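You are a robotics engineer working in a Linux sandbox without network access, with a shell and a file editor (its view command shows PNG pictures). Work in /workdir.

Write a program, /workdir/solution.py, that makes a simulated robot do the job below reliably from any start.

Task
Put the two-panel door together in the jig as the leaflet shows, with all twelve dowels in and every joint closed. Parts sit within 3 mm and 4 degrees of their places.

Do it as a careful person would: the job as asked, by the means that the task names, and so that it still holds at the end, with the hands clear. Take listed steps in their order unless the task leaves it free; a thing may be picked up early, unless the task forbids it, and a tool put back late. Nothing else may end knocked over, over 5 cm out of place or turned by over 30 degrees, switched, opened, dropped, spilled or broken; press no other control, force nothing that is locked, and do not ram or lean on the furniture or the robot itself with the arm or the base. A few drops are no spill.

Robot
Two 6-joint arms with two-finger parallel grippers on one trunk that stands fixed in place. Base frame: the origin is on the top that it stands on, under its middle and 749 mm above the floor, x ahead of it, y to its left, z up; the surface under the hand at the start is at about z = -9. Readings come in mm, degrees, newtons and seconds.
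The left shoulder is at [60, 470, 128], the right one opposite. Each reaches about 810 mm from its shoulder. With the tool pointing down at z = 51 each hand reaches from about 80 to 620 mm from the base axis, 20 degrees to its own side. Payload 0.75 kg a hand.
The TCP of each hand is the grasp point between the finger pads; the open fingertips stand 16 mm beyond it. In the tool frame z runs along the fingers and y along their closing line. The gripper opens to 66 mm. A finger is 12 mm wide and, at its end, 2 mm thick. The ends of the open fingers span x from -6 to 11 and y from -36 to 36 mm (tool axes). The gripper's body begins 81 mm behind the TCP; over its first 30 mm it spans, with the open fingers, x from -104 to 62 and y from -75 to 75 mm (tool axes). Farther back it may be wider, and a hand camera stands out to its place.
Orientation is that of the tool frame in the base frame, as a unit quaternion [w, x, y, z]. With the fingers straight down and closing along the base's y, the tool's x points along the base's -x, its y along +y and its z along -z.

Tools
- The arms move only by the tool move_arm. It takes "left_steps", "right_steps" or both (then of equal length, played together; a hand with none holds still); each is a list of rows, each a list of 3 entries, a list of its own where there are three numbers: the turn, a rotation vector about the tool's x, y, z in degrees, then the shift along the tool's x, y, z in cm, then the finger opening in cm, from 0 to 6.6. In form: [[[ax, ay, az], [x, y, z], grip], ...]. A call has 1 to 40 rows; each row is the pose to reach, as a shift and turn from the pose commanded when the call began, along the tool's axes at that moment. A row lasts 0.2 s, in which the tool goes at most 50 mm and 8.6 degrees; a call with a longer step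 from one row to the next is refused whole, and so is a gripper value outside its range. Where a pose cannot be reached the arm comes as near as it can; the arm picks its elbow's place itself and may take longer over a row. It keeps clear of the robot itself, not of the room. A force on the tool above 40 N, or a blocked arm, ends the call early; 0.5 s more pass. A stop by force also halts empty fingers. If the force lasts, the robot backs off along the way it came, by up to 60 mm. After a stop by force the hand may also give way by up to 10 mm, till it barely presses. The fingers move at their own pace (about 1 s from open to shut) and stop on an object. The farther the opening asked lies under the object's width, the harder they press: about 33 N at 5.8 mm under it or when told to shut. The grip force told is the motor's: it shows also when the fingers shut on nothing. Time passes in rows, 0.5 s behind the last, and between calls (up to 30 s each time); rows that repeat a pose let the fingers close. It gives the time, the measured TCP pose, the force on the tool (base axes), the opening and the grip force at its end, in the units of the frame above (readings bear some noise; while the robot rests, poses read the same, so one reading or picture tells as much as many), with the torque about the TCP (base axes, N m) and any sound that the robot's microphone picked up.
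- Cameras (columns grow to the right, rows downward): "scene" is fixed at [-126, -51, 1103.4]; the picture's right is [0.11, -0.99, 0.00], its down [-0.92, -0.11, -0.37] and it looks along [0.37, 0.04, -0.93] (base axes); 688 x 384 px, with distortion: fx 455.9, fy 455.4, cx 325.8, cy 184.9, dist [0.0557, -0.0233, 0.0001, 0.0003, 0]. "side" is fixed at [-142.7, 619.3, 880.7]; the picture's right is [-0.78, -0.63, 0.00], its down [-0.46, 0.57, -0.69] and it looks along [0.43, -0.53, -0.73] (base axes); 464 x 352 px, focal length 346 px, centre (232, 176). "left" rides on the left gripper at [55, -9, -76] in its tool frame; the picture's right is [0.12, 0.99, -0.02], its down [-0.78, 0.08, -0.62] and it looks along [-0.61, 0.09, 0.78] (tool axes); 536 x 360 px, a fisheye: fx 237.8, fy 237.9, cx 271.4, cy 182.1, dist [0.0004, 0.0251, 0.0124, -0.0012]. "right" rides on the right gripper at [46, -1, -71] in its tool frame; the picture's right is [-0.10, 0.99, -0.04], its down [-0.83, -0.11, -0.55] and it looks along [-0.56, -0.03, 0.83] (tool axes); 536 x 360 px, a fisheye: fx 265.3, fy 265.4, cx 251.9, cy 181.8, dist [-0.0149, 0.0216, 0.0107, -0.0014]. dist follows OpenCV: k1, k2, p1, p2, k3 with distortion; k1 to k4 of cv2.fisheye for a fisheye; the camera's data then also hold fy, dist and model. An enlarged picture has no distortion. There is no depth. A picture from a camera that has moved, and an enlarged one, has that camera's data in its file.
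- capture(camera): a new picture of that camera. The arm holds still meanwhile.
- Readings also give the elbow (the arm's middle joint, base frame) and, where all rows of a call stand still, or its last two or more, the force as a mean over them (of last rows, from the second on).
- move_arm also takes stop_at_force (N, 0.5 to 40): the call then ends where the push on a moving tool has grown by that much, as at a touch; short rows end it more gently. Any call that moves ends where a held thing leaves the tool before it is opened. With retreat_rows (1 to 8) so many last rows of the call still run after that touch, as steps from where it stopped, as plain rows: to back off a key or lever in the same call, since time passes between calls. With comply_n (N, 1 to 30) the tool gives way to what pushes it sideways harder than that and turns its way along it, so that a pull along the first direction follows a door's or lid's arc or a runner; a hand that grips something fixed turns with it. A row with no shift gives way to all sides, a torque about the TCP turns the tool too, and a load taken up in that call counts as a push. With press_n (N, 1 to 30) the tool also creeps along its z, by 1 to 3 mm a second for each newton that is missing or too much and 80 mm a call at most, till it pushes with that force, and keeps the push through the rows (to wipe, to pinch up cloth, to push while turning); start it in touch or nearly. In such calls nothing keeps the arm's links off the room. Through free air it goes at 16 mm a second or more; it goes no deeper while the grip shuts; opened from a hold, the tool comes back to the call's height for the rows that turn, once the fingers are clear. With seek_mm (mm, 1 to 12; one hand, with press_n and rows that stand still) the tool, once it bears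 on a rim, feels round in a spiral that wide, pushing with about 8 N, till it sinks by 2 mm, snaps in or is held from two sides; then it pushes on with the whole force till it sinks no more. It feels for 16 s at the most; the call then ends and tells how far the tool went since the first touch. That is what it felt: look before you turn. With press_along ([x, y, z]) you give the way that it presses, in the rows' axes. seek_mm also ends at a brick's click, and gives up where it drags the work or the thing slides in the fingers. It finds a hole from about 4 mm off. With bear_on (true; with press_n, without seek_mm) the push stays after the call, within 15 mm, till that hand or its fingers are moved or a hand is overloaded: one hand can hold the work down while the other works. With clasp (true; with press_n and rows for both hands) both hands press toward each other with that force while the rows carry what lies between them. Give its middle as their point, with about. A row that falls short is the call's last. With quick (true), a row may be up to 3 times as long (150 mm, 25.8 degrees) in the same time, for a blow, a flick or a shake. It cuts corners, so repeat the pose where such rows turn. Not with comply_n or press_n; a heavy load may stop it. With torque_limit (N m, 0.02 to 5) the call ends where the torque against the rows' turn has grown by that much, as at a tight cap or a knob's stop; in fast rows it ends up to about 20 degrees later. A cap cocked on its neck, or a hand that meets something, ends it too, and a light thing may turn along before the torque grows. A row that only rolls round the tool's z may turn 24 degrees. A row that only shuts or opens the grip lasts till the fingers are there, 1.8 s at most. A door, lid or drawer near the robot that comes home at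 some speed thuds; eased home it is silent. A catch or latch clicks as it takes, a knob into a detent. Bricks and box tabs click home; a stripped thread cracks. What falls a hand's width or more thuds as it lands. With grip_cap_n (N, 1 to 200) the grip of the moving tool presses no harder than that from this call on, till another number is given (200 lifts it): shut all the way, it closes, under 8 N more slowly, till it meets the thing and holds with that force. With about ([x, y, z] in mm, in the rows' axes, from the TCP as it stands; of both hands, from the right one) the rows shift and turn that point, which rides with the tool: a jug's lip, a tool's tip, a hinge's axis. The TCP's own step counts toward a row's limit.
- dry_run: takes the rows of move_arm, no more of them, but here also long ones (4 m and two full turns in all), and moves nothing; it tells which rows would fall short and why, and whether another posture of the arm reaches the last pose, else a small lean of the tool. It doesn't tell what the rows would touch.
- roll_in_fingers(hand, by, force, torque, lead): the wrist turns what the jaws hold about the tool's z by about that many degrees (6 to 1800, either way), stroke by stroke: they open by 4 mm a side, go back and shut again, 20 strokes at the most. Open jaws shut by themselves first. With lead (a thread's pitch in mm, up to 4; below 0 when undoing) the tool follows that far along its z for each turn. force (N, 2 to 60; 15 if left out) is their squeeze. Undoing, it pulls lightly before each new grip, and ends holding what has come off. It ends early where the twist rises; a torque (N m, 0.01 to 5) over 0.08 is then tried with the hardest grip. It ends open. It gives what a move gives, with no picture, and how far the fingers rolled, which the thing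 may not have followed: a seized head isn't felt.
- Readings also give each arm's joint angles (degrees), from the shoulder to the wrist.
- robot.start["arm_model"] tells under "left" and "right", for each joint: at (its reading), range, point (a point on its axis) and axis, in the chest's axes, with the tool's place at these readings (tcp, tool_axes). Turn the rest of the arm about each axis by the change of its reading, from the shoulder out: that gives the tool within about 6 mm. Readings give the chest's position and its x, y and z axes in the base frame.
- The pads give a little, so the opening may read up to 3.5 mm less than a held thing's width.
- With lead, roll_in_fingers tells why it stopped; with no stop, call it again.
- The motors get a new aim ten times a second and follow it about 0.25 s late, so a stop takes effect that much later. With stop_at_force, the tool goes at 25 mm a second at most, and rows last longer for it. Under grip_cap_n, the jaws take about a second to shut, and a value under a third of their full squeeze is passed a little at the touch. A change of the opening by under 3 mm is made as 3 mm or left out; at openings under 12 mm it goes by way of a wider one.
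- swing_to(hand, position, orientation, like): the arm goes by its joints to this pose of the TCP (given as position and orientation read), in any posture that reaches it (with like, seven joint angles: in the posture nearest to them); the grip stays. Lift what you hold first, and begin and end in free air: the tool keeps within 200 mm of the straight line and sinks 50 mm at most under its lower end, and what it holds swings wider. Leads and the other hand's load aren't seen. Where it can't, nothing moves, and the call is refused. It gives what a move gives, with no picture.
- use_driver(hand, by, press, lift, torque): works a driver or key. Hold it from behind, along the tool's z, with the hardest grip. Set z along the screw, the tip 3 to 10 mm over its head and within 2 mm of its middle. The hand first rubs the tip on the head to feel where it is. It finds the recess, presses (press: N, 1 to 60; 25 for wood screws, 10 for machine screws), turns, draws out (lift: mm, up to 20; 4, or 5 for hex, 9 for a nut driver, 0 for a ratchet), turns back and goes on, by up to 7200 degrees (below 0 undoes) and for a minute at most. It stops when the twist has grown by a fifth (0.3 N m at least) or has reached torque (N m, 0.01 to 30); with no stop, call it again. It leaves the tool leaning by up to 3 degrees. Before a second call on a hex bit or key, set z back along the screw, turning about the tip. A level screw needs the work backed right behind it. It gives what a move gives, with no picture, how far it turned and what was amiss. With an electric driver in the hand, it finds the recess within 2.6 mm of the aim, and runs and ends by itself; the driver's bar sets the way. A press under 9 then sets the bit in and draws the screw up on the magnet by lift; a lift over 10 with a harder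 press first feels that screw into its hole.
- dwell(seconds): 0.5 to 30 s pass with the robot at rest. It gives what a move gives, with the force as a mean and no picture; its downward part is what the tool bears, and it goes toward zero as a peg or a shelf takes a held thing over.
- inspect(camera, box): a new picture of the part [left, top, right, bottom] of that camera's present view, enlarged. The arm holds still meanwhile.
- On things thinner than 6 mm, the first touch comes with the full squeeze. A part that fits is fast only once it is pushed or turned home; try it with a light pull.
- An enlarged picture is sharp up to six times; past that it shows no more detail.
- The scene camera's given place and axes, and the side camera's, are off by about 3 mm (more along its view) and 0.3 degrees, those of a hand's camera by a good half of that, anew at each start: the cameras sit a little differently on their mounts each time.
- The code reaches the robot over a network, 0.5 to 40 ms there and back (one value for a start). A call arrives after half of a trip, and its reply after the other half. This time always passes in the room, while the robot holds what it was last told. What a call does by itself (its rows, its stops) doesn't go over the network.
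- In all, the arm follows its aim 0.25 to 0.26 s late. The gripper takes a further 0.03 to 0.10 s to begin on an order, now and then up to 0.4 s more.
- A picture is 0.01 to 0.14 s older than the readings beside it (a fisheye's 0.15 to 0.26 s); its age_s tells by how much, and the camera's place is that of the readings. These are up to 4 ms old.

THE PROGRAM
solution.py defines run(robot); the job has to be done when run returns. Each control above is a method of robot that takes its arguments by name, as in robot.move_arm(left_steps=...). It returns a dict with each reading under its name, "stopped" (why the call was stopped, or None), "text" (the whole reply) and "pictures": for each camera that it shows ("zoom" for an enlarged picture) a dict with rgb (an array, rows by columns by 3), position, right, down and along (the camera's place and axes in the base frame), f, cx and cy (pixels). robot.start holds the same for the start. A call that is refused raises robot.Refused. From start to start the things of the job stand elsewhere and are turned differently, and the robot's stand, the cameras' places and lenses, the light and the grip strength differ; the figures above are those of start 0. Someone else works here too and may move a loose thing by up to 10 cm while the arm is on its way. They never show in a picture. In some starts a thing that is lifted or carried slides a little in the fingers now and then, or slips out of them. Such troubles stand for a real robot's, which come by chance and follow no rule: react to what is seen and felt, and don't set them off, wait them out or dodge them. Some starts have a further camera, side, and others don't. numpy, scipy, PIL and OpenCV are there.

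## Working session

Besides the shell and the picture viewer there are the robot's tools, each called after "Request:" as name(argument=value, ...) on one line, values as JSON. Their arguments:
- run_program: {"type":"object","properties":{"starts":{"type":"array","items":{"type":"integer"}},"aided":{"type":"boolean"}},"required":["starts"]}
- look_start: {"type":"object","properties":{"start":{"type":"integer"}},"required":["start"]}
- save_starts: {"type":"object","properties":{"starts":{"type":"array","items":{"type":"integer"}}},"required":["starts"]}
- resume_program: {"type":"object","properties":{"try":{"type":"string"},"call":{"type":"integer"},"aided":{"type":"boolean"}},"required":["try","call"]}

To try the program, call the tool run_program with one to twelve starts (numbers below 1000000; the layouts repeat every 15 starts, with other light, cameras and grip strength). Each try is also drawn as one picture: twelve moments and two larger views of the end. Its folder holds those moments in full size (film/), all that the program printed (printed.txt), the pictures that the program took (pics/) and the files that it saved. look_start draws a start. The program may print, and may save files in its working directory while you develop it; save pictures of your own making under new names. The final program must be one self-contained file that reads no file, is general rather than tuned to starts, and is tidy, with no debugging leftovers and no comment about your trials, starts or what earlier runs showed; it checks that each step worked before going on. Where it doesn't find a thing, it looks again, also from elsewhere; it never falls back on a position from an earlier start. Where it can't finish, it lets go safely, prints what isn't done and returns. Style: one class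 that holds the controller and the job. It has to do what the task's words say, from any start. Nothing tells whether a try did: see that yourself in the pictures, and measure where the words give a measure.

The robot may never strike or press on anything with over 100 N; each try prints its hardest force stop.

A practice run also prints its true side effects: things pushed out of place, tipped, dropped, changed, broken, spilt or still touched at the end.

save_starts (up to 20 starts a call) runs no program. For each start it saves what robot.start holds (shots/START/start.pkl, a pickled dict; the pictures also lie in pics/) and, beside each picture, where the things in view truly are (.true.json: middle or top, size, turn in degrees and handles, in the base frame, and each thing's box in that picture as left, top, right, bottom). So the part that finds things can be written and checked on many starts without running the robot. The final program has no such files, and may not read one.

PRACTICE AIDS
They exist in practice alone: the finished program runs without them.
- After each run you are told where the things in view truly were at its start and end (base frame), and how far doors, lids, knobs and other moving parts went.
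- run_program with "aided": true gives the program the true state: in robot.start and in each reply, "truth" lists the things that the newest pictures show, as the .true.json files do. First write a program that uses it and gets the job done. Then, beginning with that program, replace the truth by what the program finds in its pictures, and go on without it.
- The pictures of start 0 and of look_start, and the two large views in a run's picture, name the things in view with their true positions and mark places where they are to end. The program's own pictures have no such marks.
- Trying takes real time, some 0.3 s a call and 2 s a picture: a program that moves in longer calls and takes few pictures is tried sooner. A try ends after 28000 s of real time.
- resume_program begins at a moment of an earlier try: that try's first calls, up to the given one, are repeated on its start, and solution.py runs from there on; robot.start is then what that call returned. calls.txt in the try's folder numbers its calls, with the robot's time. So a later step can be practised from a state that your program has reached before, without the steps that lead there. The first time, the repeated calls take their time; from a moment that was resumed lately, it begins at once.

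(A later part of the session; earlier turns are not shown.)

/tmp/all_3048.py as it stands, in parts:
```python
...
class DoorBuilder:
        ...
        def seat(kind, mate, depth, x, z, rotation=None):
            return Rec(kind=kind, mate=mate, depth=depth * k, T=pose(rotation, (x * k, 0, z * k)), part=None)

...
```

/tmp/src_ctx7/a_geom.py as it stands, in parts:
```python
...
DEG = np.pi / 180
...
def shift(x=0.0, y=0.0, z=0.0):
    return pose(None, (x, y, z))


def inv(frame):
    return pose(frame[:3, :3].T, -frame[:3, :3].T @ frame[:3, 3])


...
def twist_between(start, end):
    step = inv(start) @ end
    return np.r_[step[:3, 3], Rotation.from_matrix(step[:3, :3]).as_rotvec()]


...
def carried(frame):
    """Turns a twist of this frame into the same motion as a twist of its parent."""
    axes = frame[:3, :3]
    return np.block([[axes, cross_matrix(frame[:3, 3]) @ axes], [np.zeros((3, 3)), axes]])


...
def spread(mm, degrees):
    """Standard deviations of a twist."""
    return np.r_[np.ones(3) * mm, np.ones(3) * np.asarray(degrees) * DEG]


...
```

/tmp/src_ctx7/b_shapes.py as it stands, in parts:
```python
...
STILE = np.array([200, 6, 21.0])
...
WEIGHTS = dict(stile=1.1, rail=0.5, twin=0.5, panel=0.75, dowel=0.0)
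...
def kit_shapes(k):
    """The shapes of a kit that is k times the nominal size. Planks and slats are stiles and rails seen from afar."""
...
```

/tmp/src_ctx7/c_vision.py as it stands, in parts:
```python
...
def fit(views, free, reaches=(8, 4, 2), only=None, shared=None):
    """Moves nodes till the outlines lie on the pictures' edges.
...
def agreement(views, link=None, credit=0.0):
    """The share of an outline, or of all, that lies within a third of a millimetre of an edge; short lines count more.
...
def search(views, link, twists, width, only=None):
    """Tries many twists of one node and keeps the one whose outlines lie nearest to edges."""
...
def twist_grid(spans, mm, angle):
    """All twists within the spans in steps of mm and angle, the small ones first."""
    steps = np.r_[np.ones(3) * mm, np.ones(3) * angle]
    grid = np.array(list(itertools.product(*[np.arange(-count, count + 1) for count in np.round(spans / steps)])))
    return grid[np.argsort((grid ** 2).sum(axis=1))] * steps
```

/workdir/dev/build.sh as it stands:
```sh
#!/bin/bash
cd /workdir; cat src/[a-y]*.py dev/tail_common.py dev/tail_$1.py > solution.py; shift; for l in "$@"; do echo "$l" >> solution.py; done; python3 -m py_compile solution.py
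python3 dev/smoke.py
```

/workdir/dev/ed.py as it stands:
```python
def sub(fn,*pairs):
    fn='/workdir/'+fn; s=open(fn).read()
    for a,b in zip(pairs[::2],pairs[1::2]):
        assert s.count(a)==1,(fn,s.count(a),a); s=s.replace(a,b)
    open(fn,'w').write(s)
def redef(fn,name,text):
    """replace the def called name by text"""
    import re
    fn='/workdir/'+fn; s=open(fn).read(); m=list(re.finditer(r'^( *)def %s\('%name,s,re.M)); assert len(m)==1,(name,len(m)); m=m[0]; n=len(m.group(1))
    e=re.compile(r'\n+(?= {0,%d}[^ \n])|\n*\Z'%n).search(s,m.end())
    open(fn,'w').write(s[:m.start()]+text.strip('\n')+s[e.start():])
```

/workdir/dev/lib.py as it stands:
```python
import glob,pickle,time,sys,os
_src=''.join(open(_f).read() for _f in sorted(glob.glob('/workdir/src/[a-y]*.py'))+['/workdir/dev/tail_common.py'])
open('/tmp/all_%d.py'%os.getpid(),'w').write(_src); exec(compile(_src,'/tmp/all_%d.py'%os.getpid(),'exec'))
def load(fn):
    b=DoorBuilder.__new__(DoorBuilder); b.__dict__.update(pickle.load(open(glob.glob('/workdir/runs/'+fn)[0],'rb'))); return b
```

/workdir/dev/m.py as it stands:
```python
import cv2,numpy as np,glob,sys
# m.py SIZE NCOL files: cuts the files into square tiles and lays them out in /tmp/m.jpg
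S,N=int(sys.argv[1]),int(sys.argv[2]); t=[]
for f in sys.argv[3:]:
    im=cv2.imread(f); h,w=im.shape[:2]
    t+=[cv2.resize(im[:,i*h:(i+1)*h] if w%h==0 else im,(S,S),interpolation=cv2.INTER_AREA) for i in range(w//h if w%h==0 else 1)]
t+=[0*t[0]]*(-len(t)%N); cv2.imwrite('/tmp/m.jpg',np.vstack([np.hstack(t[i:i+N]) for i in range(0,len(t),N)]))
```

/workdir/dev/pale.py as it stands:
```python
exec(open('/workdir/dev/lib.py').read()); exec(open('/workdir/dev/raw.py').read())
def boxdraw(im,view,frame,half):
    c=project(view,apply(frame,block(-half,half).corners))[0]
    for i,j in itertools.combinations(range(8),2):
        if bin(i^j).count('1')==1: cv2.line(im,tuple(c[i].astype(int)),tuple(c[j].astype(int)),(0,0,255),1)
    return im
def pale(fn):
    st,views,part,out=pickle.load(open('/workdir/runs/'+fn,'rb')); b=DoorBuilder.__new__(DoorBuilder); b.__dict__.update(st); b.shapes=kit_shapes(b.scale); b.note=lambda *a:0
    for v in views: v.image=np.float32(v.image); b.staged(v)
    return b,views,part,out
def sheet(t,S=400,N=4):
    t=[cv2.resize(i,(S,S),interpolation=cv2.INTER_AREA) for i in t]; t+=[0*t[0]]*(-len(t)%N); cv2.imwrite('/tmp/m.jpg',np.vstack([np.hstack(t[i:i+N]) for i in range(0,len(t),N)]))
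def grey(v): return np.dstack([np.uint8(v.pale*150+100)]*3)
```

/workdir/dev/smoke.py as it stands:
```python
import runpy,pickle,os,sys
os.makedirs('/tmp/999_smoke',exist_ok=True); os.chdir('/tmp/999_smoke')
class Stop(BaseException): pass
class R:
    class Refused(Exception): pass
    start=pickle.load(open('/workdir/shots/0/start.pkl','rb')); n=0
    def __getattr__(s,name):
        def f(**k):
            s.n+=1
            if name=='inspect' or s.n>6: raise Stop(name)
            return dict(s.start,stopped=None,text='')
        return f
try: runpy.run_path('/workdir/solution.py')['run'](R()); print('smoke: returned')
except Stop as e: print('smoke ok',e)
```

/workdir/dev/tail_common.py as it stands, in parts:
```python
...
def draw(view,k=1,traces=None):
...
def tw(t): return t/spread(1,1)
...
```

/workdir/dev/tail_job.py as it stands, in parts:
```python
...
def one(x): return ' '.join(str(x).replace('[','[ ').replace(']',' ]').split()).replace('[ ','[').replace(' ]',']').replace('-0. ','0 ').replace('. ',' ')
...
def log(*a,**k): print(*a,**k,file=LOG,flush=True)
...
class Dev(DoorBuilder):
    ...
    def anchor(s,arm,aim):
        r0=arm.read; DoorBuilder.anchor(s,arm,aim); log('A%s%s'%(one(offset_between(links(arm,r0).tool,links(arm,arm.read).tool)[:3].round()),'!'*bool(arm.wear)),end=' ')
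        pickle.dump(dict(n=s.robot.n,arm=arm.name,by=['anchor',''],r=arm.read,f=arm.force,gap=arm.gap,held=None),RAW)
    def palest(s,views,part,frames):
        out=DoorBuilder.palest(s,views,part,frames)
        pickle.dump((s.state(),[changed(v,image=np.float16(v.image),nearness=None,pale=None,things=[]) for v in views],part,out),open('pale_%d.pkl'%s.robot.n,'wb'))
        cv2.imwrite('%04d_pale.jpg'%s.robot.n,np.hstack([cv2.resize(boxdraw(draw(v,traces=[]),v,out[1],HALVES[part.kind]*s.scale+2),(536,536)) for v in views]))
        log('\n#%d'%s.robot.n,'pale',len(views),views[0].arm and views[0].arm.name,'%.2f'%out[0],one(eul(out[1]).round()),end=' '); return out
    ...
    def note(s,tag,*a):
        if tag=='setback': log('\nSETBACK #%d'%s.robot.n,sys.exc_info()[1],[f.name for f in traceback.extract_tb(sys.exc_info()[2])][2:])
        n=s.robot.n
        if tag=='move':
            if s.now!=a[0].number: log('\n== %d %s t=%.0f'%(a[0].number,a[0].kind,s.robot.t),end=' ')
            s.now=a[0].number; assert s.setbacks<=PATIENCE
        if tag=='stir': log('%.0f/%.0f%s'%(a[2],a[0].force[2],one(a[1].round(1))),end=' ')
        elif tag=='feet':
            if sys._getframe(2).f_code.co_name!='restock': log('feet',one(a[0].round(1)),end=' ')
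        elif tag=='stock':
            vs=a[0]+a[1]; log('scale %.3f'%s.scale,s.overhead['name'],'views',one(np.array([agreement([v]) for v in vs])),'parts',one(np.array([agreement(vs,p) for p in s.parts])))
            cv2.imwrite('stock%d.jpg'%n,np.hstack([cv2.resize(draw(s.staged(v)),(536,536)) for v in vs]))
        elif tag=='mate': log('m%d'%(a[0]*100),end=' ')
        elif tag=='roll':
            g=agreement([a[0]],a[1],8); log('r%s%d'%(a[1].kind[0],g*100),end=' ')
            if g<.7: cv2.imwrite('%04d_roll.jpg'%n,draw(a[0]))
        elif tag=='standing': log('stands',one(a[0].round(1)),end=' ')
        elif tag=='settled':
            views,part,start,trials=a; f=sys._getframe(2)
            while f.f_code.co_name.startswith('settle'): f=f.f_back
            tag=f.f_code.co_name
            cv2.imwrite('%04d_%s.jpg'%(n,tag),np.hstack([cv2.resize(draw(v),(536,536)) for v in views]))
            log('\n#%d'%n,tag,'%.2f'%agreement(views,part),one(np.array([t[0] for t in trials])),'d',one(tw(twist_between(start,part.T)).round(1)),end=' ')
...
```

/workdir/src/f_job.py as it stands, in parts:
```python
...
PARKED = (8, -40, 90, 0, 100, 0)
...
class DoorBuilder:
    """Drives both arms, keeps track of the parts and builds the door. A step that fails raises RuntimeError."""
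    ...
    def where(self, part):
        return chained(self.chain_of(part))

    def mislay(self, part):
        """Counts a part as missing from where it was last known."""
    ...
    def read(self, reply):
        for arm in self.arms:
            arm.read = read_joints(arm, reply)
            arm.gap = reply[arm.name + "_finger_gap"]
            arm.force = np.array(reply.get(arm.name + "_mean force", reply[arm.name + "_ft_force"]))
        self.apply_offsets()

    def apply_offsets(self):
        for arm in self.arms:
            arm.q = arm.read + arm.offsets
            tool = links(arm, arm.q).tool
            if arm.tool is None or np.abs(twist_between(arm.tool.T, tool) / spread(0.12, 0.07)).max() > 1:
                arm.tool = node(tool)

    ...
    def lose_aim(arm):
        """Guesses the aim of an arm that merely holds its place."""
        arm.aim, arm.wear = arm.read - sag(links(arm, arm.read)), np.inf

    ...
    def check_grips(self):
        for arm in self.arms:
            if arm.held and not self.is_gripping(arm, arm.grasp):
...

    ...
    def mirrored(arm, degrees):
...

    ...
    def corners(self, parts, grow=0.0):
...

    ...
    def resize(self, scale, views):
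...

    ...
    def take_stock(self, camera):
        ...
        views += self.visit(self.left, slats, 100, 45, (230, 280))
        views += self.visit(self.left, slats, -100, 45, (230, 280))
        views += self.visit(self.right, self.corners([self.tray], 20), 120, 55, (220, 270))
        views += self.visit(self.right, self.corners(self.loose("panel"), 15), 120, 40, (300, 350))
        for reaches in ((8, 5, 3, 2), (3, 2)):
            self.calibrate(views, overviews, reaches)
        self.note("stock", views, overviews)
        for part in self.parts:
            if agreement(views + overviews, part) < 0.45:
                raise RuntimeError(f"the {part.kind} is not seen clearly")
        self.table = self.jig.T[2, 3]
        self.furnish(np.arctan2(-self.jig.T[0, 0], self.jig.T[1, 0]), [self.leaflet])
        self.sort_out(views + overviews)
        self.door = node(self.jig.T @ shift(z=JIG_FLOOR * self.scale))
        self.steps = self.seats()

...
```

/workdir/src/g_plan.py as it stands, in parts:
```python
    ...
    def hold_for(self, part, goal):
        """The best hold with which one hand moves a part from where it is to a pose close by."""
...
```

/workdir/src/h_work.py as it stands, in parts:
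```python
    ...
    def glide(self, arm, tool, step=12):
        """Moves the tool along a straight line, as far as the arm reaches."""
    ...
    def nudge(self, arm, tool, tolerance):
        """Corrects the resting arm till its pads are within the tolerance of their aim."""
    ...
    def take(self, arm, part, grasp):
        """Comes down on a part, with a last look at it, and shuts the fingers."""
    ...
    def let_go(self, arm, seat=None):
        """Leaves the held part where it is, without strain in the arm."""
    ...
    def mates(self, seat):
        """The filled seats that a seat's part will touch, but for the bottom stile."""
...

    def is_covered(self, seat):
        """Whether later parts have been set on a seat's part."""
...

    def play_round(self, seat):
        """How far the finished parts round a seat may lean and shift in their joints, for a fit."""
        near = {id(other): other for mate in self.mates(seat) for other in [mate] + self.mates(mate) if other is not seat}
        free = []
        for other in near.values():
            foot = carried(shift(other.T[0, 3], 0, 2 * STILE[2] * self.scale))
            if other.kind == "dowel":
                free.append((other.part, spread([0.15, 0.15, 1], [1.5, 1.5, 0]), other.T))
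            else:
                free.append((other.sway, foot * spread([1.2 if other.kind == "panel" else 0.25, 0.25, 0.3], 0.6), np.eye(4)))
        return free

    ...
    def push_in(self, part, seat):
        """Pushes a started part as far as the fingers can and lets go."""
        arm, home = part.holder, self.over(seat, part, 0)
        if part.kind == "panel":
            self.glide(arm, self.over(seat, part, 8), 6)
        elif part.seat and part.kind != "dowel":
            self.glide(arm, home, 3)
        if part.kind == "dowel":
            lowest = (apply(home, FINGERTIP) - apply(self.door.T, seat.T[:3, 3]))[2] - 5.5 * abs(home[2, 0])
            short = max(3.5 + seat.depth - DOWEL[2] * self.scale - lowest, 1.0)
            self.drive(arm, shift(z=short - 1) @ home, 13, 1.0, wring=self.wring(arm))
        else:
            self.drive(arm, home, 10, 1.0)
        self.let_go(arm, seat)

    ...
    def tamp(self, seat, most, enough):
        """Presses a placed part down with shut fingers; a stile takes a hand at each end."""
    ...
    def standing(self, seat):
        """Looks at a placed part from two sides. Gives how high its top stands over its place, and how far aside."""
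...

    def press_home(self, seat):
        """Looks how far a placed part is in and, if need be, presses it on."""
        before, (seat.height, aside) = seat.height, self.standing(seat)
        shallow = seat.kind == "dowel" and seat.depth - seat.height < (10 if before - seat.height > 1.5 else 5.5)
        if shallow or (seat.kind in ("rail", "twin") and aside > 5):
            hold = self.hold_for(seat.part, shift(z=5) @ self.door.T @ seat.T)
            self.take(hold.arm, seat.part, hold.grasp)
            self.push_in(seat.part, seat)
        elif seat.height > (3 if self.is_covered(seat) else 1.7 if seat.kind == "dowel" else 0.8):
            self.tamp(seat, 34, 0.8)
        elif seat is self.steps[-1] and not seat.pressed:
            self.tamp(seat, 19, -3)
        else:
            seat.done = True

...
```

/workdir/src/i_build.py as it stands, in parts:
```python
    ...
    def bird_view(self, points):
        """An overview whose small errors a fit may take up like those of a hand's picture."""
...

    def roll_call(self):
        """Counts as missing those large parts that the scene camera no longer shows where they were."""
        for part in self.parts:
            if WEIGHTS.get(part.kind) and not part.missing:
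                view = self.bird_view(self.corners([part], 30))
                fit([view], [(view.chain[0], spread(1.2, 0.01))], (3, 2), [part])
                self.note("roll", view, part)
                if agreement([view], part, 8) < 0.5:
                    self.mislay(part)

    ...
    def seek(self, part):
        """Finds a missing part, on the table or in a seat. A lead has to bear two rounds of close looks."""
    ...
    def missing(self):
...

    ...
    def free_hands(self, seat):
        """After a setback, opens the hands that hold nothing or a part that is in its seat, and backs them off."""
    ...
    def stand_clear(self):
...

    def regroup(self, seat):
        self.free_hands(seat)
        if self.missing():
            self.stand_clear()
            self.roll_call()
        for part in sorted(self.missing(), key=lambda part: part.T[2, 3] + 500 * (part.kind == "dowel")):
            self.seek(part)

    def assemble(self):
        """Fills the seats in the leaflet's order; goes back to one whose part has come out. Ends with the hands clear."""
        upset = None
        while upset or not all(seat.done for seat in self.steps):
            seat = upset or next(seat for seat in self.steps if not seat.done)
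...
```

Request:
run_program(starts=[2,5,14], aided=true)

```text
start 2: the program ran to its end; ended at 311 s after 98 calls; force stops 0; side effects: none; picture: runs/046_start2/film.png
truly, at the start (base frame, mm): door stile middle [428.0, -43.0, -2.0], turned -73.0 degrees; door stile middle [217.0, -56.0, -1.0], turned -94.0 degrees; single-grooved rail middle [334.0, 239.0, 4.0], turned -80.0 degrees; twin-grooved rail middle [303.0, 310.0, 4.0], turned -89.0 degrees; single-grooved rail middle [298.0, 395.0, 4.0], turned -73.0 degrees; door panel middle [375.0, -372.0, 87.0], turned -90.0 degrees; door panel middle [443.0, -372.0, 87.0], turned -90.0 degrees; fluted dowel middle [245.0, -358.0, 12.0], turned -90.0 degrees; fluted dowel middle [245.0, -387.0, 12.0], turned -90.0 degrees; fluted dowel middle [246.0, -415.0, 12.0], turned -90.0 degrees; fluted dowel middle [246.0, -444.0, 12.0], turned -90.0 degrees; fluted dowel middle [278.0, -386.0, 12.0], turned -90.0 degrees; fluted dowel middle [278.0, -415.0, 12.0], turned -90.0 degrees; fluted dowel middle [278.0, -444.0, 12.0], turned -90.0 degrees; door leaflet middle [606.0, 302.0, 123.0], turned -76.0 degrees
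truly, at the end (base frame, mm): door stile middle [428.0, -43.0, -2.0], turned -73.0 degrees; door stile middle [217.0, -56.0, -1.0], turned -94.0 degrees; single-grooved rail middle [334.0, 239.0, 4.0], turned -80.0 degrees; twin-grooved rail middle [303.0, 310.0, 4.0], turned -89.0 degrees; single-grooved rail middle [298.0, 395.0, 4.0], turned -73.0 degrees; door panel middle [375.0, -372.0, 87.0], turned -90.0 degrees; door panel middle [443.0, -372.0, 87.0], turned -90.0 degrees; fluted dowel middle [245.0, -300.0, 12.0], turned -90.0 degrees; fluted dowel middle [245.0, -329.0, 12.0], turned -90.0 degrees; fluted dowel middle [245.0, -358.0, 12.0], turned -90.0 degrees; fluted dowel middle [245.0, -387.0, 12.0], turned -90.0 degrees; fluted dowel middle [246.0, -415.0, 12.0], turned -90.0 degrees; fluted dowel middle [246.0, -444.0, 12.0], turned -90.0 degrees; fluted dowel middle [278.0, -300.0, 12.0], turned -90.0 degrees; fluted dowel middle [278.0, -329.0, 12.0], turned -90.0 degrees; fluted dowel middle [278.0, -358.0, 12.0], turned -90.0 degrees
done 0 real 229 cpu 33

start 5: the program ran to its end; ended at 315 s after 102 calls; force stops 0; side effects: none; picture: runs/046_start5/film.png
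truly, at the start (base frame, mm): door stile middle [386.0, -18.0, 5.0], turned -86.0 degrees; door stile middle [132.0, 24.0, 2.0], turned -99.0 degrees; single-grooved rail middle [319.0, 291.0, 10.0], turned -93.0 degrees; twin-grooved rail middle [321.0, 355.0, 10.0], turned -88.0 degrees; single-grooved rail middle [330.0, 441.0, 10.0], turned -105.0 degrees; door panel middle [321.0, -341.0, 91.0], turned -95.0 degrees; door panel middle [387.0, -346.0, 91.0], turned -95.0 degrees; fluted dowel middle [192.0, -259.0, 17.0], turned -95.0 degrees; fluted dowel middle [190.0, -287.0, 17.0], turned -95.0 degrees; fluted dowel middle [187.0, -316.0, 17.0], turned -95.0 degrees; fluted dowel middle [185.0, -344.0, 17.0], turned -95.0 degrees; fluted dowel middle [183.0, -372.0, 17.0], turned -95.0 degrees; fluted dowel middle [180.0, -400.0, 17.0], turned -95.0 degrees; fluted dowel middle [224.0, -262.0, 17.0], turned -95.0 degrees; fluted dowel middle [222.0, -290.0, 17.0], turned -95.0 degrees; fluted dowel middle [219.0, -318.0, 17.0], turned -95.0 degrees
truly, at the end (base frame, mm): door stile middle [386.0, -18.0, 5.0], turned -86.0 degrees; door stile middle [132.0, 24.0, 2.0], turned -99.0 degrees; single-grooved rail middle [319.0, 291.0, 10.0], turned -93.0 degrees; twin-grooved rail middle [321.0, 355.0, 10.0], turned -88.0 degrees; single-grooved rail middle [330.0, 441.0, 10.0], turned -105.0 degrees; door panel middle [321.0, -341.0, 91.0], turned -95.0 degrees; door panel middle [387.0, -346.0, 91.0], turned -95.0 degrees; fluted dowel middle [192.0, -259.0, 17.0], turned -95.0 degrees; fluted dowel middle [190.0, -287.0, 17.0], turned -95.0 degrees; fluted dowel middle [187.0, -316.0, 17.0], turned -95.0 degrees; fluted dowel middle [185.0, -344.0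, 17.0], turned -95.0 degrees; fluted dowel middle [183.0, -372.0, 17.0], turned -95.0 degrees; fluted dowel middle [180.0, -400.0, 17.0], turned -95.0 degrees; fluted dowel middle [224.0, -262.0, 17.0], turned -95.0 degrees; fluted dowel middle [222.0, -290.0, 17.0], turned -95.0 degrees; fluted dowel middle [219.0, -318.0, 17.0], turned -95.0 degrees
done 0 real 237 cpu 31

start 14: the program ran to its end; ended at 323 s after 99 calls; force stops 0; side effects: none; picture: runs/046_start14/film.png
truly, at the start (base frame, mm): door stile middle [389.0, -57.0, 9.0], turned -84.0 degrees; door stile middle [182.0, -5.0, 8.0], turned -93.0 degrees; single-grooved rail middle [326.0, 314.0, 14.0], turned -96.0 degrees; twin-grooved rail middle [329.0, 392.0, 14.0], turned -88.0 degrees; single-grooved rail middle [327.0, 243.0, 14.0], turned -103.0 degrees; door panel middle [351.0, -389.0, 99.0], turned -93.0 degrees; door panel middle [415.0, -392.0, 99.0], turned -93.0 degrees; fluted dowel middle [219.0, -309.0, 22.0], turned -93.0 degrees; fluted dowel middle [218.0, -339.0, 22.0], turned -93.0 degrees; fluted dowel middle [216.0, -368.0, 22.0], turned -93.0 degrees; fluted dowel middle [215.0, -398.0, 22.0], turned -93.0 degrees; fluted dowel middle [214.0, -428.0, 22.0], turned -93.0 degrees; fluted dowel middle [212.0, -458.0, 22.0], turned -93.0 degrees; fluted dowel middle [253.0, -310.0, 22.0], turned -93.0 degrees; fluted dowel middle [252.0, -340.0, 22.0], turned -93.0 degrees; fluted dowel middle [250.0, -370.0, 22.0], turned -93.0 degrees
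truly, at the end (base frame, mm): door stile middle [389.0, -57.0, 9.0], turned -84.0 degrees; door stile middle [182.0, -5.0, 8.0], turned -93.0 degrees; single-grooved rail middle [326.0, 314.0, 14.0], turned -96.0 degrees; twin-grooved rail middle [329.0, 392.0, 14.0], turned -88.0 degrees; single-grooved rail middle [327.0, 243.0, 14.0], turned -103.0 degrees; door panel middle [351.0, -389.0, 99.0], turned -93.0 degrees; door panel middle [415.0, -392.0, 99.0], turned -93.0 degrees; fluted dowel middle [219.0, -309.0, 22.0], turned -93.0 degrees; fluted dowel middle [218.0, -339.0, 22.0], turned -93.0 degrees; fluted dowel middle [216.0, -368.0, 22.0], turned -93.0 degrees; fluted dowel middle [215.0, -398.0, 22.0], turned -93.0 degrees; fluted dowel middle [214.0, -428.0, 22.0], turned -93.0 degrees; fluted dowel middle [212.0, -458.0, 22.0], turned -93.0 degrees; fluted dowel middle [253.0, -310.0, 22.0], turned -93.0 degrees; fluted dowel middle [252.0, -340.0, 22.0], turned -93.0 degrees; fluted dowel middle [250.0, -370.0, 22.0], turned -93.0 degrees
done 0 real 242 cpu 32
```

```bash
cd /workdir && for d in runs/046*; do sed -E 's/A\[[^]]*\]!? ?//g; s/0\.([0-9])/\1/g' $d/log.txt; echo; done
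```

```text
scale 996 side views [9 89 88 89 89 89 87 87 94 94 92 86 92 83 83 94 92 91 9 98] parts [9 89 91 89 89 93 82 91 96 99]
scale 994 scene views [93 91 87 87 87 88 93 88 87 96 91 92 93 85 89 96 86 96 88 91] parts [9 89 93 91 87 93 88 94 93 88]
ck96 
scale 966 side views [88 91 88 84 87 91 94 93 91 92 89 93 93 89 94 85 92 93 9 94] parts [89 91 94 89 88 92 95 93 97 98]
scale 966 scene views [89 93 86 9 93 91 82 95 94 95 88 89 81 93 89 74 66 91 88 92] parts [89 87 97 84 91 89 91 86 92 94]
ck95 
scale 948 side views [87 93 91 89 94 89 93 89 91 89 89 93 9 81 78 91 97 92 84 95] parts [9 93 97 89 91 95 44 96 98 99]
FAILED side the slat is not seen clearly
scale 948 scene views [83 94 92 93 86 89 93 83 92 92 91 91 91 97 94 92 98 92 84 91] parts [9 93 94 88 9 88 89 96 95 89]
ck100 
```

```bash
cd /workdir && sed -i 's/if agreement(views + overviews, part) < 0.45:/if agreement(views + overviews, part) < 0.6:/' src/f_job.py && dev/build.sh job "RESUME=('042_start121',1186)" PATIENCE=5; sed -n '1184,1190p' runs/042_start121/calls.txt | cut -c1-100
```

```text
Setback: the stile has slipped out of the left hand.
smoke ok inspect
1184 3611.3 s move_arm
1185 3612.7 s move_arm
1186 3615.2 s move_arm
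1187 3624.7 s move_arm
1188 3628.4 s move_arm
1189 3637.5 s move_arm
1190 3639.8 s move_arm
```

Request:
resume_program(try="042_start121", call=1186)

```text
start 121: the program ran to its end; ended at 4086 s after 130 calls; force stops 0; side effects: none; picture: runs/047_start121/film.png
truly, at the start (base frame, mm): door stile middle [377.0, 22.0, 8.0], turned -98.0 degrees; door stile middle [199.0, 49.0, 8.0], turned -95.0 degrees; single-grooved rail middle [321.0, 267.0, 13.0], turned -103.0 degrees; twin-grooved rail middle [316.0, 354.0, 13.0], turned -92.0 degrees; single-grooved rail middle [334.0, 436.0, 13.0], turned -111.0 degrees; door panel middle [331.0, -344.0, 93.0], turned -95.0 degrees; door panel middle [396.0, -349.0, 93.0], turned -95.0 degrees; fluted dowel middle [201.0, -262.0, 21.0], turned -95.0 degrees; fluted dowel middle [199.0, -290.0, 21.0], turned -95.0 degrees; fluted dowel middle [197.0, -318.0, 21.0], turned -95.0 degrees; fluted dowel middle [194.0, -346.0, 21.0], turned -95.0 degrees; fluted dowel middle [192.0, -374.0, 21.0], turned -95.0 degrees; fluted dowel middle [190.0, -402.0, 21.0], turned -95.0 degrees; fluted dowel middle [233.0, -265.0, 21.0], turned -95.0 degrees; fluted dowel middle [231.0, -293.0, 21.0], turned -95.0 degrees; fluted dowel middle [228.0, -321.0, 21.0], turned -95.0 degrees
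truly, at the end (base frame, mm): door stile middle [295.0, 5.0, 27.0], turned -95.0 degrees; door stile middle [295.0, 5.0, 235.0], turned -95.0 degrees; single-grooved rail middle [309.0, 172.0, 131.0], turned -95.0 degrees; twin-grooved rail middle [295.0, 5.0, 131.0], turned -95.0 degrees; single-grooved rail middle [281.0, -162.0, 131.0], turned 84.0 degrees; door panel middle [288.0, -78.0, 130.0], turned -95.0 degrees; door panel middle [302.0, 89.0, 130.0], turned -95.0 degrees; fluted dowel middle [296.0, 15.0, 47.0], turned -144.0 degrees; fluted dowel middle [294.0, -4.0, 47.0], turned 28.0 degrees; fluted dowel middle [310.0, 182.0, 47.0], turned 36.0 degrees; fluted dowel middle [308.0, 163.0, 47.0], turned 41.0 degrees; fluted dowel middle [282.0, -152.0, 47.0], turned -26.0 degrees; fluted dowel middle [296.0, 15.0, 212.0], turned 5.0 degrees; fluted dowel middle [294.0, -4.0, 212.0], turned 70.0 degrees; fluted dowel middle [310.0, 182.0, 213.0], turned 70.0 degrees; fluted dowel middle [308.0, 163.0, 212.0], turned -49.0 degrees
done 19 real 567 cpu 27
```

```bash
cd /workdir && cat > /tmp/x.py <<'E'
def FIX(b):
    b.robot.n=1190; b.read(b.robot.start)
    for a in b.arms: b.lose_aim(a)
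    try: b.check_grips()
    except RuntimeError as e: log('FIX',e)
    else: raise KeyError('no slip')
    for a in b.arms: b.anchor(a,a.aim)
E
dev/build.sh job "RESUME=('042_start121',1186)" PATIENCE=6 "$(cat /tmp/x.py)"
```

```text
smoke ok inspect
```

Request:
resume_program(try="042_start121", call=1190)

```text
start 121: the program ran to its end; ended at 3644 s after 3 calls; force stops 0; side effects: pd stile1 is still touched; picture: runs/048_start121/film.png
truly, at the start (base frame, mm): door stile middle [377.0, 22.0, 8.0], turned -98.0 degrees; door stile middle [199.0, 49.0, 8.0], turned -95.0 degrees; single-grooved rail middle [321.0, 267.0, 13.0], turned -103.0 degrees; twin-grooved rail middle [316.0, 354.0, 13.0], turned -92.0 degrees; single-grooved rail middle [334.0, 436.0, 13.0], turned -111.0 degrees; door panel middle [331.0, -344.0, 93.0], turned -95.0 degrees; door panel middle [396.0, -349.0, 93.0], turned -95.0 degrees; fluted dowel middle [201.0, -262.0, 21.0], turned -95.0 degrees; fluted dowel middle [199.0, -290.0, 21.0], turned -95.0 degrees; fluted dowel middle [197.0, -318.0, 21.0], turned -95.0 degrees; fluted dowel middle [194.0, -346.0, 21.0], turned -95.0 degrees; fluted dowel middle [192.0, -374.0, 21.0], turned -95.0 degrees; fluted dowel middle [190.0, -402.0, 21.0], turned -95.0 degrees; fluted dowel middle [233.0, -265.0, 21.0], turned -95.0 degrees; fluted dowel middle [231.0, -293.0, 21.0], turned -95.0 degrees; fluted dowel middle [228.0, -321.0, 21.0], turned -95.0 degrees
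truly, at the end (base frame, mm): door stile middle [295.0, 6.0, 27.0], turned -95.0 degrees; door stile middle [231.0, 2.0, 373.0], turned -147.0 degrees; single-grooved rail middle [309.0, 173.0, 131.0], turned -95.0 degrees; twin-grooved rail middle [295.0, 6.0, 131.0], turned -95.0 degrees; single-grooved rail middle [281.0, -162.0, 131.0], turned 83.0 degrees; door panel middle [288.0, -77.0, 130.0], turned -95.0 degrees; door panel middle [302.0, 90.0, 130.0], turned -95.0 degrees; fluted dowel middle [295.0, 15.0, 212.0], turned 6.0 degrees; fluted dowel middle [294.0, -4.0, 212.0], turned 71.0 degrees; fluted dowel middle [308.0, 164.0, 212.0], turned -50.0 degrees; fluted dowel middle [282.0, -152.0, 212.0], turned 129.0 degrees; fluted dowel middle [279.0, -171.0, 212.0], turned 131.0 degrees
 in FIX
    else: raise KeyError('no slip')
          ^^^^^^^^^^^^^^^^^^^^^^^^^
KeyError: 'no slip'

done 18 real 2 cpu 0
```

```bash
cd /workdir; sed -E 's/A\[[^]]*\] ?//g; s/\[0\.[0-9 .]+\] d/d/' runs/048_start121/log.txt | cut -c1-260 | head -60
```

```text
Traceback (most recent call last):
  File "solution.py", line 2457, in run
    FIX(b)
    ~~~^^^
  File "solution.py", line 2475, in FIX
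    else: raise KeyError('no slip')
          ^^^^^^^^^^^^^^^^^^^^^^^^^
KeyError: 'no slip'

ck1190 
```

```bash
cd /workdir; dev/build.sh job "RESUME=('042_start121',1186)" PATIENCE=6 "DROPS=lambda rng:{18:1}"
```

```text
Setback: the stile has slipped out of the left hand.
smoke ok inspect
```

Request:
resume_program(try="042_start121", call=1186)

```text
start 121: the program ran to its end; ended at 3686 s after 28 calls; force stops 0; side effects: pd stile1 was dropped, not set down; picture: runs/049_start121/film.png
truly, at the start (base frame, mm): door stile middle [377.0, 22.0, 8.0], turned -98.0 degrees; door stile middle [199.0, 49.0, 8.0], turned -95.0 degrees; single-grooved rail middle [321.0, 267.0, 13.0], turned -103.0 degrees; twin-grooved rail middle [316.0, 354.0, 13.0], turned -92.0 degrees; single-grooved rail middle [334.0, 436.0, 13.0], turned -111.0 degrees; door panel middle [331.0, -344.0, 93.0], turned -95.0 degrees; door panel middle [396.0, -349.0, 93.0], turned -95.0 degrees; fluted dowel middle [201.0, -262.0, 21.0], turned -95.0 degrees; fluted dowel middle [199.0, -290.0, 21.0], turned -95.0 degrees; fluted dowel middle [197.0, -318.0, 21.0], turned -95.0 degrees; fluted dowel middle [194.0, -346.0, 21.0], turned -95.0 degrees; fluted dowel middle [192.0, -374.0, 21.0], turned -95.0 degrees; fluted dowel middle [190.0, -402.0, 21.0], turned -95.0 degrees; fluted dowel middle [233.0, -265.0, 21.0], turned -95.0 degrees; fluted dowel middle [231.0, -293.0, 21.0], turned -95.0 degrees; fluted dowel middle [228.0, -321.0, 21.0], turned -95.0 degrees
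truly, at the end (base frame, mm): door stile middle [294.0, 5.0, 27.0], turned -95.0 degrees; door stile middle [368.0, 84.0, 10.0], turned -101.0 degrees; single-grooved rail middle [298.0, 173.0, 131.0], turned -96.0 degrees; twin-grooved rail middle [284.0, 6.0, 131.0], turned -95.0 degrees; single-grooved rail middle [266.0, -167.0, 132.0], turned 86.0 degrees; door panel middle [277.0, -77.0, 130.0], turned -95.0 degrees; door panel middle [291.0, 89.0, 130.0], turned -95.0 degrees; fluted dowel middle [275.0, 16.0, 211.0], turned 6.0 degrees; fluted dowel middle [273.0, -2.0, 211.0], turned 71.0 degrees; fluted dowel middle [289.0, 183.0, 213.0], turned 70.0 degrees; fluted dowel middle [287.0, 165.0, 211.0], turned -50.0 degrees; fluted dowel middle [253.0, -162.0, 212.0], turned 131.0 degrees; fluted dowel middle [252.0, -181.0, 211.0], turned 133.0 degrees
   #1191 heard: thud, thud
Setback: the stile has slipped out of the left hand.
~^^^^^^^^^^^^^^^^^^^^^^^^^^^^
TypeError: Dev.palest() takes 4 positional arguments but 5 were given

done 13 real 61 cpu 8
```

```bash
cd /workdir; cat > dev/l.sh <<'E'
#!/bin/bash
# l.sh RUN_startK [WIDTH] : log without stirs
sed -E 's/A\[[^]]*\]!? ?//g; s/\[0\.[0-9 .]+\] d/d/; s/-?[0-9]+\/-?[0-9]+\[[^]]*\] ?/~/g; s/ck[0-9]+ ?//g' /workdir/runs/$1/log.txt | cut -c1-${2:-200}
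E
chmod +x dev/l.sh; dev/l.sh 049_start121 | head -60
```

```text
== 18 stile t=0 
DROP #1190 stile [326 96 415.]

SETBACK #1192 the stile has slipped out of the left hand ['advance', 'hand_over', 'travel', 'go', 'follow', 'check_grips']
rs75 rr27 rt29 rr34 rp35 rp34 
#1208 pale 3 None 0.03 [323 69 85 67 22 -41.] 
#1208 seek 0.44 d [-4.4 20 -1.9 -0.1 -0.3 -0.2] Traceback (most recent call last):
  File "solution.py", line 2460, in run
    b.assemble()
    ~~~~~~~~~~^^
  File "solution.py", line 2306, in assemble
    self.regroup(seat) if upset else self.advance(seat)
    ~~~~~~~~~~~~^^^^^^
  File "solution.py", line 2411, in regroup
    def regroup(s,seat): s.save(); DoorBuilder.regroup(s,seat); s.save()
                                   ~~~~~~~~~~~~~~~~~~~^^^^^^^^
  File "solution.py", line 2294, in regroup
    self.seek(part)
    ~~~~~~~~~^^^^^^
  File "solution.py", line 2209, in seek
    for lead, least in self.leads(part):
                       ~~~~~~~~~~^^^^^^
  File "solution.py", line 2200, in leads
    likeness, frame = self.palest([view], part, lying, tried)
                      ~~~~~~~~~~~^^^^^^^^^^^^^^^^^^^^^^^^^^^^
TypeError: Dev.palest() takes 4 positional arguments but 5 were given
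```

```bash
cd /workdir && cat > /tmp/t7.py <<'E'
exec(open('/workdir/dev/pale.py').read())
import re
for d in ['042_start%d'%s for s in (115,116,117,118,122,125,129)]+['047_start121']:
    f=max(glob.glob('/workdir/runs/%s/ck_*.pkl'%d),key=lambda f:int(re.findall(r'\d+',f)[-1])); b=load(f[14:]); b.shapes=kit_shapes(b.scale)
    J=b.jig.T@shift(z=8*b.scale)
    print(d,'door',one(tw(twist_between(J,b.door.T)).round(1)),'top',one((inv(J)@b.where(b.steps[-1].part)-b.steps[-1].T)[:3,3].round(1)),'rails',one(np.array([(inv(J)@b.where(s.part)-s.T)[:3,3] for s in b.steps[7:12]]).round(1)))
E
python3 /tmp/t7.py; ls runs/049_start121/*.jpg; python3 dev/m.py 500 3 runs/049_start121/*roll.jpg runs/049_start121/fail_scene.jpg; ls -la /tmp/m.*
```

```text
042_start115 door [-0.6 0.1 -0.1 0 0 0.] top [-0.2 -0.3 0.1] rails [[-1.1 -0.1 0.4] [-0.5 -0.1 -0.3] [-0.6 0 -0.] [-1.5 0.6 0.1] [-1 0.4 0.1]]
042_start116 door [1 -0.1 -0.1 0 0 0.] top [0.4 0 0.4] rails [[0.8 0.2 0.] [0.3 0.1 0.] [0.3 -0.3 0.1] [0.4 1.4 0.1] [1.8 0.4 0.3]]
042_start117 door [0 0 0 0.2 0 0.] top [0 -0.3 0.2] rails [[0 0 0.4] [-0.1 -0.4 -0.3] [-0.1 -0.2 0.2] [-0.9 -1.1 0.4] [-0.9 -0.5 -0.3]]
042_start118 door [0.1 0.2 0 -0.3 0 -0.] top [-0.2 -0.3 0.1] rails [[-0.1 -0.9 0.4] [0.1 0.1 0.6] [0.1 -0.3 0.] [0.5 0.2 0.3] [1.4 0.5 0.5]]
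042_start122 door [-0.3 0 0 0.1 0 -0.] top [0 0.1 -0.1] rails [[-0.4 0 -0.3] [0.3 -0.3 -0.1] [0.4 0.4 -0.1] [-1.1 0.7 -1.8] [-1 -0.6 0.1]]
042_start125 door [0 0 0 -0.1 0 -0.] top [-0.4 -0.4 0.] rails [[-0.4 0.3 0.2] [-0.2 -0.1 0.] [-0.5 -0.4 0.] [0.2 -0.3 0.2] [0.9 -1.5 0.1]]
042_start129 door [-0.3 -0.1 -0.1 0.3 0 0.] top [-0.3 -0.2 0.5] rails [[0.3 -0.2 0.] [-0.5 -0.2 0.1] [-0.5 0 -0.1] [-0.8 -0.8 0.2] [-0.8 -0.8 -0.1]]
047_start121 door [-0.3 0.1 0 -0.1 0 -0.] top [0.1 -0.3 0.1] rails [[-0.8 -0.2 0.3] [-0.1 0.1 0.6] [0.1 -0.1 0.2] [-1.5 -0.6 -0.1] [0.1 -0.3 0.3]]
runs/049_start121/1197_roll.jpg
runs/049_start121/1198_roll.jpg
runs/049_start121/1199_roll.jpg
runs/049_start121/1200_roll.jpg
runs/049_start121/1201_roll.jpg
runs/049_start121/1208_pale.jpg
runs/049_start121/1208_seek.jpg
runs/049_start121/fail_left.jpg
runs/049_start121/fail_right.jpg
runs/049_start121/fail_scene.jpg
-rw-r--r-- 1 agent agent 385011 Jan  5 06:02 /tmp/m.jpg
-rw-r--r-- 1 agent agent  77862 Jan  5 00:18 /tmp/m.png
```

```bash
cd /workdir && ls runs/049_start121/pics runs/049_start121/*.pkl | tr '\n' ' '; cp runs/049_start121/1208_pale.jpg /tmp/m.jpg; cat runs/049_start121/pics/$(ls runs/049_start121/pics | grep json | tail -5 | head -1) | cut -c1-500
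```

```text
runs/049_start121/ck_1192.pkl runs/049_start121/ck_1211.pkl runs/049_start121/pale_1208.pkl runs/049_start121/raw.pkl runs/049_start121/truth.pkl  runs/049_start121/pics: 1272_zoom.json 1272_zoom.png 1273_zoom.json 1273_zoom.png 1274_zoom.json 1274_zoom.png 1275_zoom.json 1275_zoom.png 1276_zoom.json 1276_zoom.png 1277_zoom.json 1277_zoom.png 1278_zoom.json 1278_zoom.png 1281_zoom.json 1281_zoom.png 1284_zoom.json 1284_zoom.png 1287_zoom.json 1287_zoom.png 1288_scene.json 1288_scene.png 1289_left.json 1289_left.png 1290_right.json 1290_right.png {"position": [346.5, -73.6, 281.1], "right": [-0.2365, 0.6652, 0.7082], "down": [0.9632, 0.0647, 0.2609], "along": [0.1277, 0.7438, -0.6561], "f": 358.0, "cx": 213.8, "cy": 456.8, "age_s": 0.21}
```

View /tmp/m.jpg

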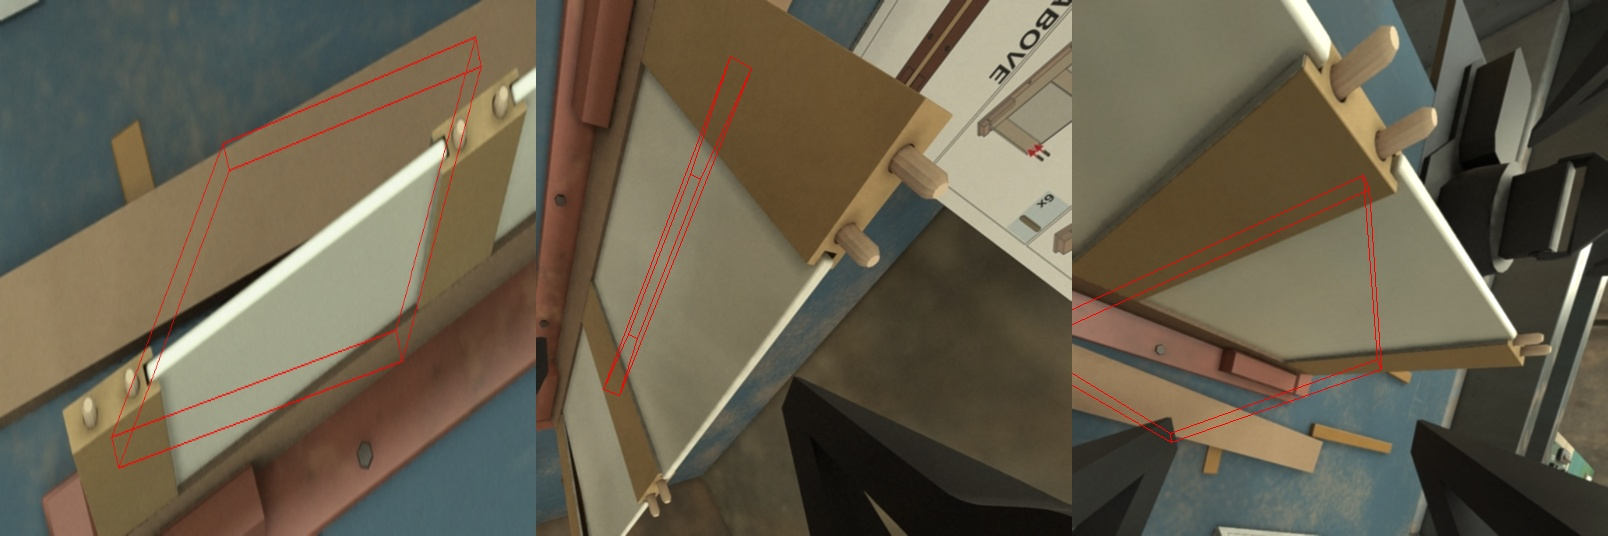

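```bash
cd /workdir && cat > /tmp/e.py <<'E'
exec(open('/workdir/dev/ed.py').read())
redef('src/i_build.py','roll_call','''
    def find_lean(self, view, seat):
        """Looks whether a placed part has been knocked askew. If so, its step has to be taken up again."""
        before, merit, foot = seat.sway.T, agreement([view], seat.part, 8), self.foot_of(seat)
        for span in (14, 2):
            search([view], seat.sway, twist_grid(spread(0, [span, span, 0]), 1, span / 40 * DEG) @ foot.T, 3)
        fit([view], [(seat.sway, foot * spread([1.5 if seat.kind == "panel" else 0.5, 0.5, 1], 2))], (5, 3, 2))
        self.note("lean", view, seat, merit)
        if agreement([view], seat.part, 8) > max(merit + 0.2, 0.6):
            seat.done = False
        else:
            seat.sway.T = before

    def roll_call(self):
        """Checks the large parts with the scene camera. Gives those that it doesn't show where they should be."""
        parts = [part for part in self.parts if WEIGHTS.get(part.kind) and not part.missing and not part.holder]
        views = [self.bird_view(self.corners([part], 45)) for part in parts]
        for part, view in zip(parts, views):
            fit([view], [(view.chain[0], spread(1.2, 0.01))], (3, 2), [self.jig, part])
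            if part.seat and part.seat.number and agreement([view], part, 8) < 0.6:
                self.find_lean(view, part.seat)
        self.note("roll", views, parts)
        return [part for part, view in zip(parts, views) if agreement([view], part, 8) < 0.5]
''')
redef('src/i_build.py','regroup','''
    def regroup(self, seat):
        """After a setback, finds out how things stand."""
        self.free_hands(seat)
        self.roll_call()
        if self.missing():
            self.stand_clear()
            for part in self.roll_call():
                self.mislay(part)
        for part in sorted(self.missing(), key=lambda part: part.T[2, 3] + 500 * (part.kind == "dowel")):
            self.seek(part)
''')
redef('src/h_work.py','play_round','''
    def foot_of(self, seat):
        """Turns a twist about a seat's joint with the bottom stile into one of its sway."""
        return carried(shift(seat.T[0, 3], 0, 2 * STILE[2] * self.scale))

    def play_round(self, seat):
        """How far the placed parts round a seat may lean and shift in their joints, for a fit."""
        near = {id(other): other for mate in self.mates(seat) for other in [mate] + self.mates(mate) if other is not seat}
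        free = []
        for other in near.values():
            if other.kind == "dowel":
                free.append((other.part, spread([0.15, 0.15, 1], [1.5, 1.5, 0]), other.T))
            else:
                play = self.foot_of(other) * spread([1.2 if other.kind == "panel" else 0.25, 0.25, 0.3], 0.6)
                free.append((other.sway, play, np.eye(4) if other.done else other.sway.T))
        return free
''')
redef('src/h_work.py','press_home','''
    def straighten(self, seat):
        """Takes a part that stands askew and brings it upright. What is joined to it may come along."""
        part, goal = seat.part, shift(z=max(seat.height, 0)) @ self.door.T @ seat.T
        hold = self.hold_for(part, goal)
        self.take(hold.arm, part, hold.grasp)
        self.glide(hold.arm, goal @ inv(part.T), 3)
        self.nudge(hold.arm, goal @ inv(part.T), 0.8)
        self.let_go(hold.arm, seat)
        self.stand_clear()
        self.roll_call()

    def press_home(self, seat):
        """Looks how far a placed part is in and, if need be, presses it on."""
        before, (seat.height, aside) = seat.height, self.standing(seat)
        if seat.kind == "dowel" and seat.depth - seat.height < (10 if before - seat.height > 1.5 else 5.5):
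            hold = self.hold_for(seat.part, shift(z=5) @ self.door.T @ seat.T)
            self.take(hold.arm, seat.part, hold.grasp)
            self.push_in(seat.part, seat)
        elif (seat.kind in ("rail", "twin") and aside > 4.5) or (seat is self.steps[-1] and seat.pressed and aside > 2.3):
            self.straighten(seat)
        elif seat.height > (3 if self.is_covered(seat) else 1.7 if seat.kind == "dowel" else 0.8):
            self.tamp(seat, 34, 0.8)
        elif seat is self.steps[-1] and not seat.pressed:
            self.tamp(seat, 19, -3)
        else:
            seat.done = True
''')
sub('src/h_work.py','''        elif part.seat and part.kind != "dowel":
            self.glide(arm, home, 3)
''','')
sub('dev/tail_job.py','''    def palest(s,views,part,frames):
        out=DoorBuilder.palest(s,views,part,frames)''','''    def palest(s,views,part,*a):
        out=DoorBuilder.palest(s,views,part,*a)''',
'''            g=agreement([a[0]],a[1],8); log('r%s%d'%(a[1].kind[0],g*100),end=' ')
            if g<.7: cv2.imwrite('%04d_roll.jpg'%n,draw(a[0]))
''','''            log('\\n#%d roll'%n,*['%s%d'%(p.kind[0],agreement([v],p,8)*100) for v,p in zip(*a)],end=' ')
            cv2.imwrite('%04d_roll.jpg'%n,np.hstack([cv2.resize(draw(v),(536,536)) for v in a[0]]))
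        elif tag=='lean': log('lean%d %d>%d'%(a[1].number,a[2]*100,agreement([a[0]],a[1].part,8)*100),one(tw(twist_between(np.eye(4),a[1].sway.T))[3:].round(1)),end=' ')
''')
E
python3 /tmp/e.py; cat > /tmp/t8.py <<'E'
exec(open('/workdir/dev/pale.py').read())
import json
b=load('049_start121/ck_1192.pkl'); b.shapes=kit_shapes(b.scale)
for a in b.arms: a.read=b.mirrored(a,PARKED)-a.offsets
b.apply_offsets()
it=iter(range(1272,1278))
def zoom(*a):
    f='/workdir/runs/049_start121/pics/%d_zoom'%next(it); return dict(json.load(open(f+'.json')),rgb=cv2.imread(f+'.png')[...,::-1])
def note(tag,*a):
    if tag=='lean': print('lean%d %d>%d'%(a[1].number,a[2]*100,agreement([a[0]],a[1].part,8)*100),one(tw(twist_between(np.eye(4),a[1].sway.T))[3:].round(1)))
    else: print(*['%s%d'%(p.kind[0],agreement([v],p,8)*100) for v,p in zip(*a)]); sheet([draw(v) for v in a[0]],500,3)
b.zoom=zoom; b.note=note; old=[b.where(s.part)[:3,3] for s in b.steps[7:18]]
print(b.roll_call()); print(one(np.array([b.where(s.part)[:3,3] for s in b.steps[7:18]]-np.array(old)).round()))
E
python3 /tmp/t8.py | cut -c1-400
```

```text
lean8 29>90 [-9.3 -4.1 0.8]
lean7 30>84 [-7.2 0 -0.7]
lean9 31>95 [-7 -0.3 -0.7]
lean10 32>97 [-7.2 -0.3 -0.1]
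lean11 34>82 [-8.2 1.1 -0.1]
s48 r97 t92 r95 p97 p82
[namespace(kind='stile', T=array([[ 1.  , -0.  ,  0.  ,  0.34],
       [ 0.  ,  1.  , -0.  , -0.2 ],
       [-0.  ,  0.  ,  1.  , 19.73],
       [ 0.  ,  0.  ,  0.  ,  1.  ]]), holder=None, seat=namespace(kind='stile', T=array([[ 1.  ,  0.  ,  0.  ,  0.  ],
       [ 0.  ,  1.  ,  0.  ,  0.  ],
       [ 0.  ,  0.  ,  1.  , 19.68],
       [ 0.  ,  0.  ,  0.  ,  1.  ]]), depth=np.float64(20.61760130241354), sway=namespace(T=array([[1., 0., 0., 0.],
       [0., 1., 0., 0.],
       [0., 0., 1., 0.],
       [0., 0., 0., 1.]])), part=namespace(...), height=np.float64(0.0670969019012233), pressed=False, done=True, number=0, moves=0), passes=1, doubts=0, missing=False, strayed=False, home=array([[ 1.  , -0.  ,  0.  ,  0.34],
       [ 0.  ,  1.  , -0.  , -0.2 ],
       [-0.  ,  0.  ,  1.  , 19.73],
       [ 0.  ,  0.  ,  0.  ,  1.  ]]))]
[[-10 1 -1.] [-14 -6 -1.] [-10 0 -0.] [-11 0 -1.] [-12 2 -1.] [-19 2 -2.] [-19 2 -2.] [-21 0 -1.] [-20 0 -1.] [-28 -11 -1.] [-27 -11 -3.]]
```

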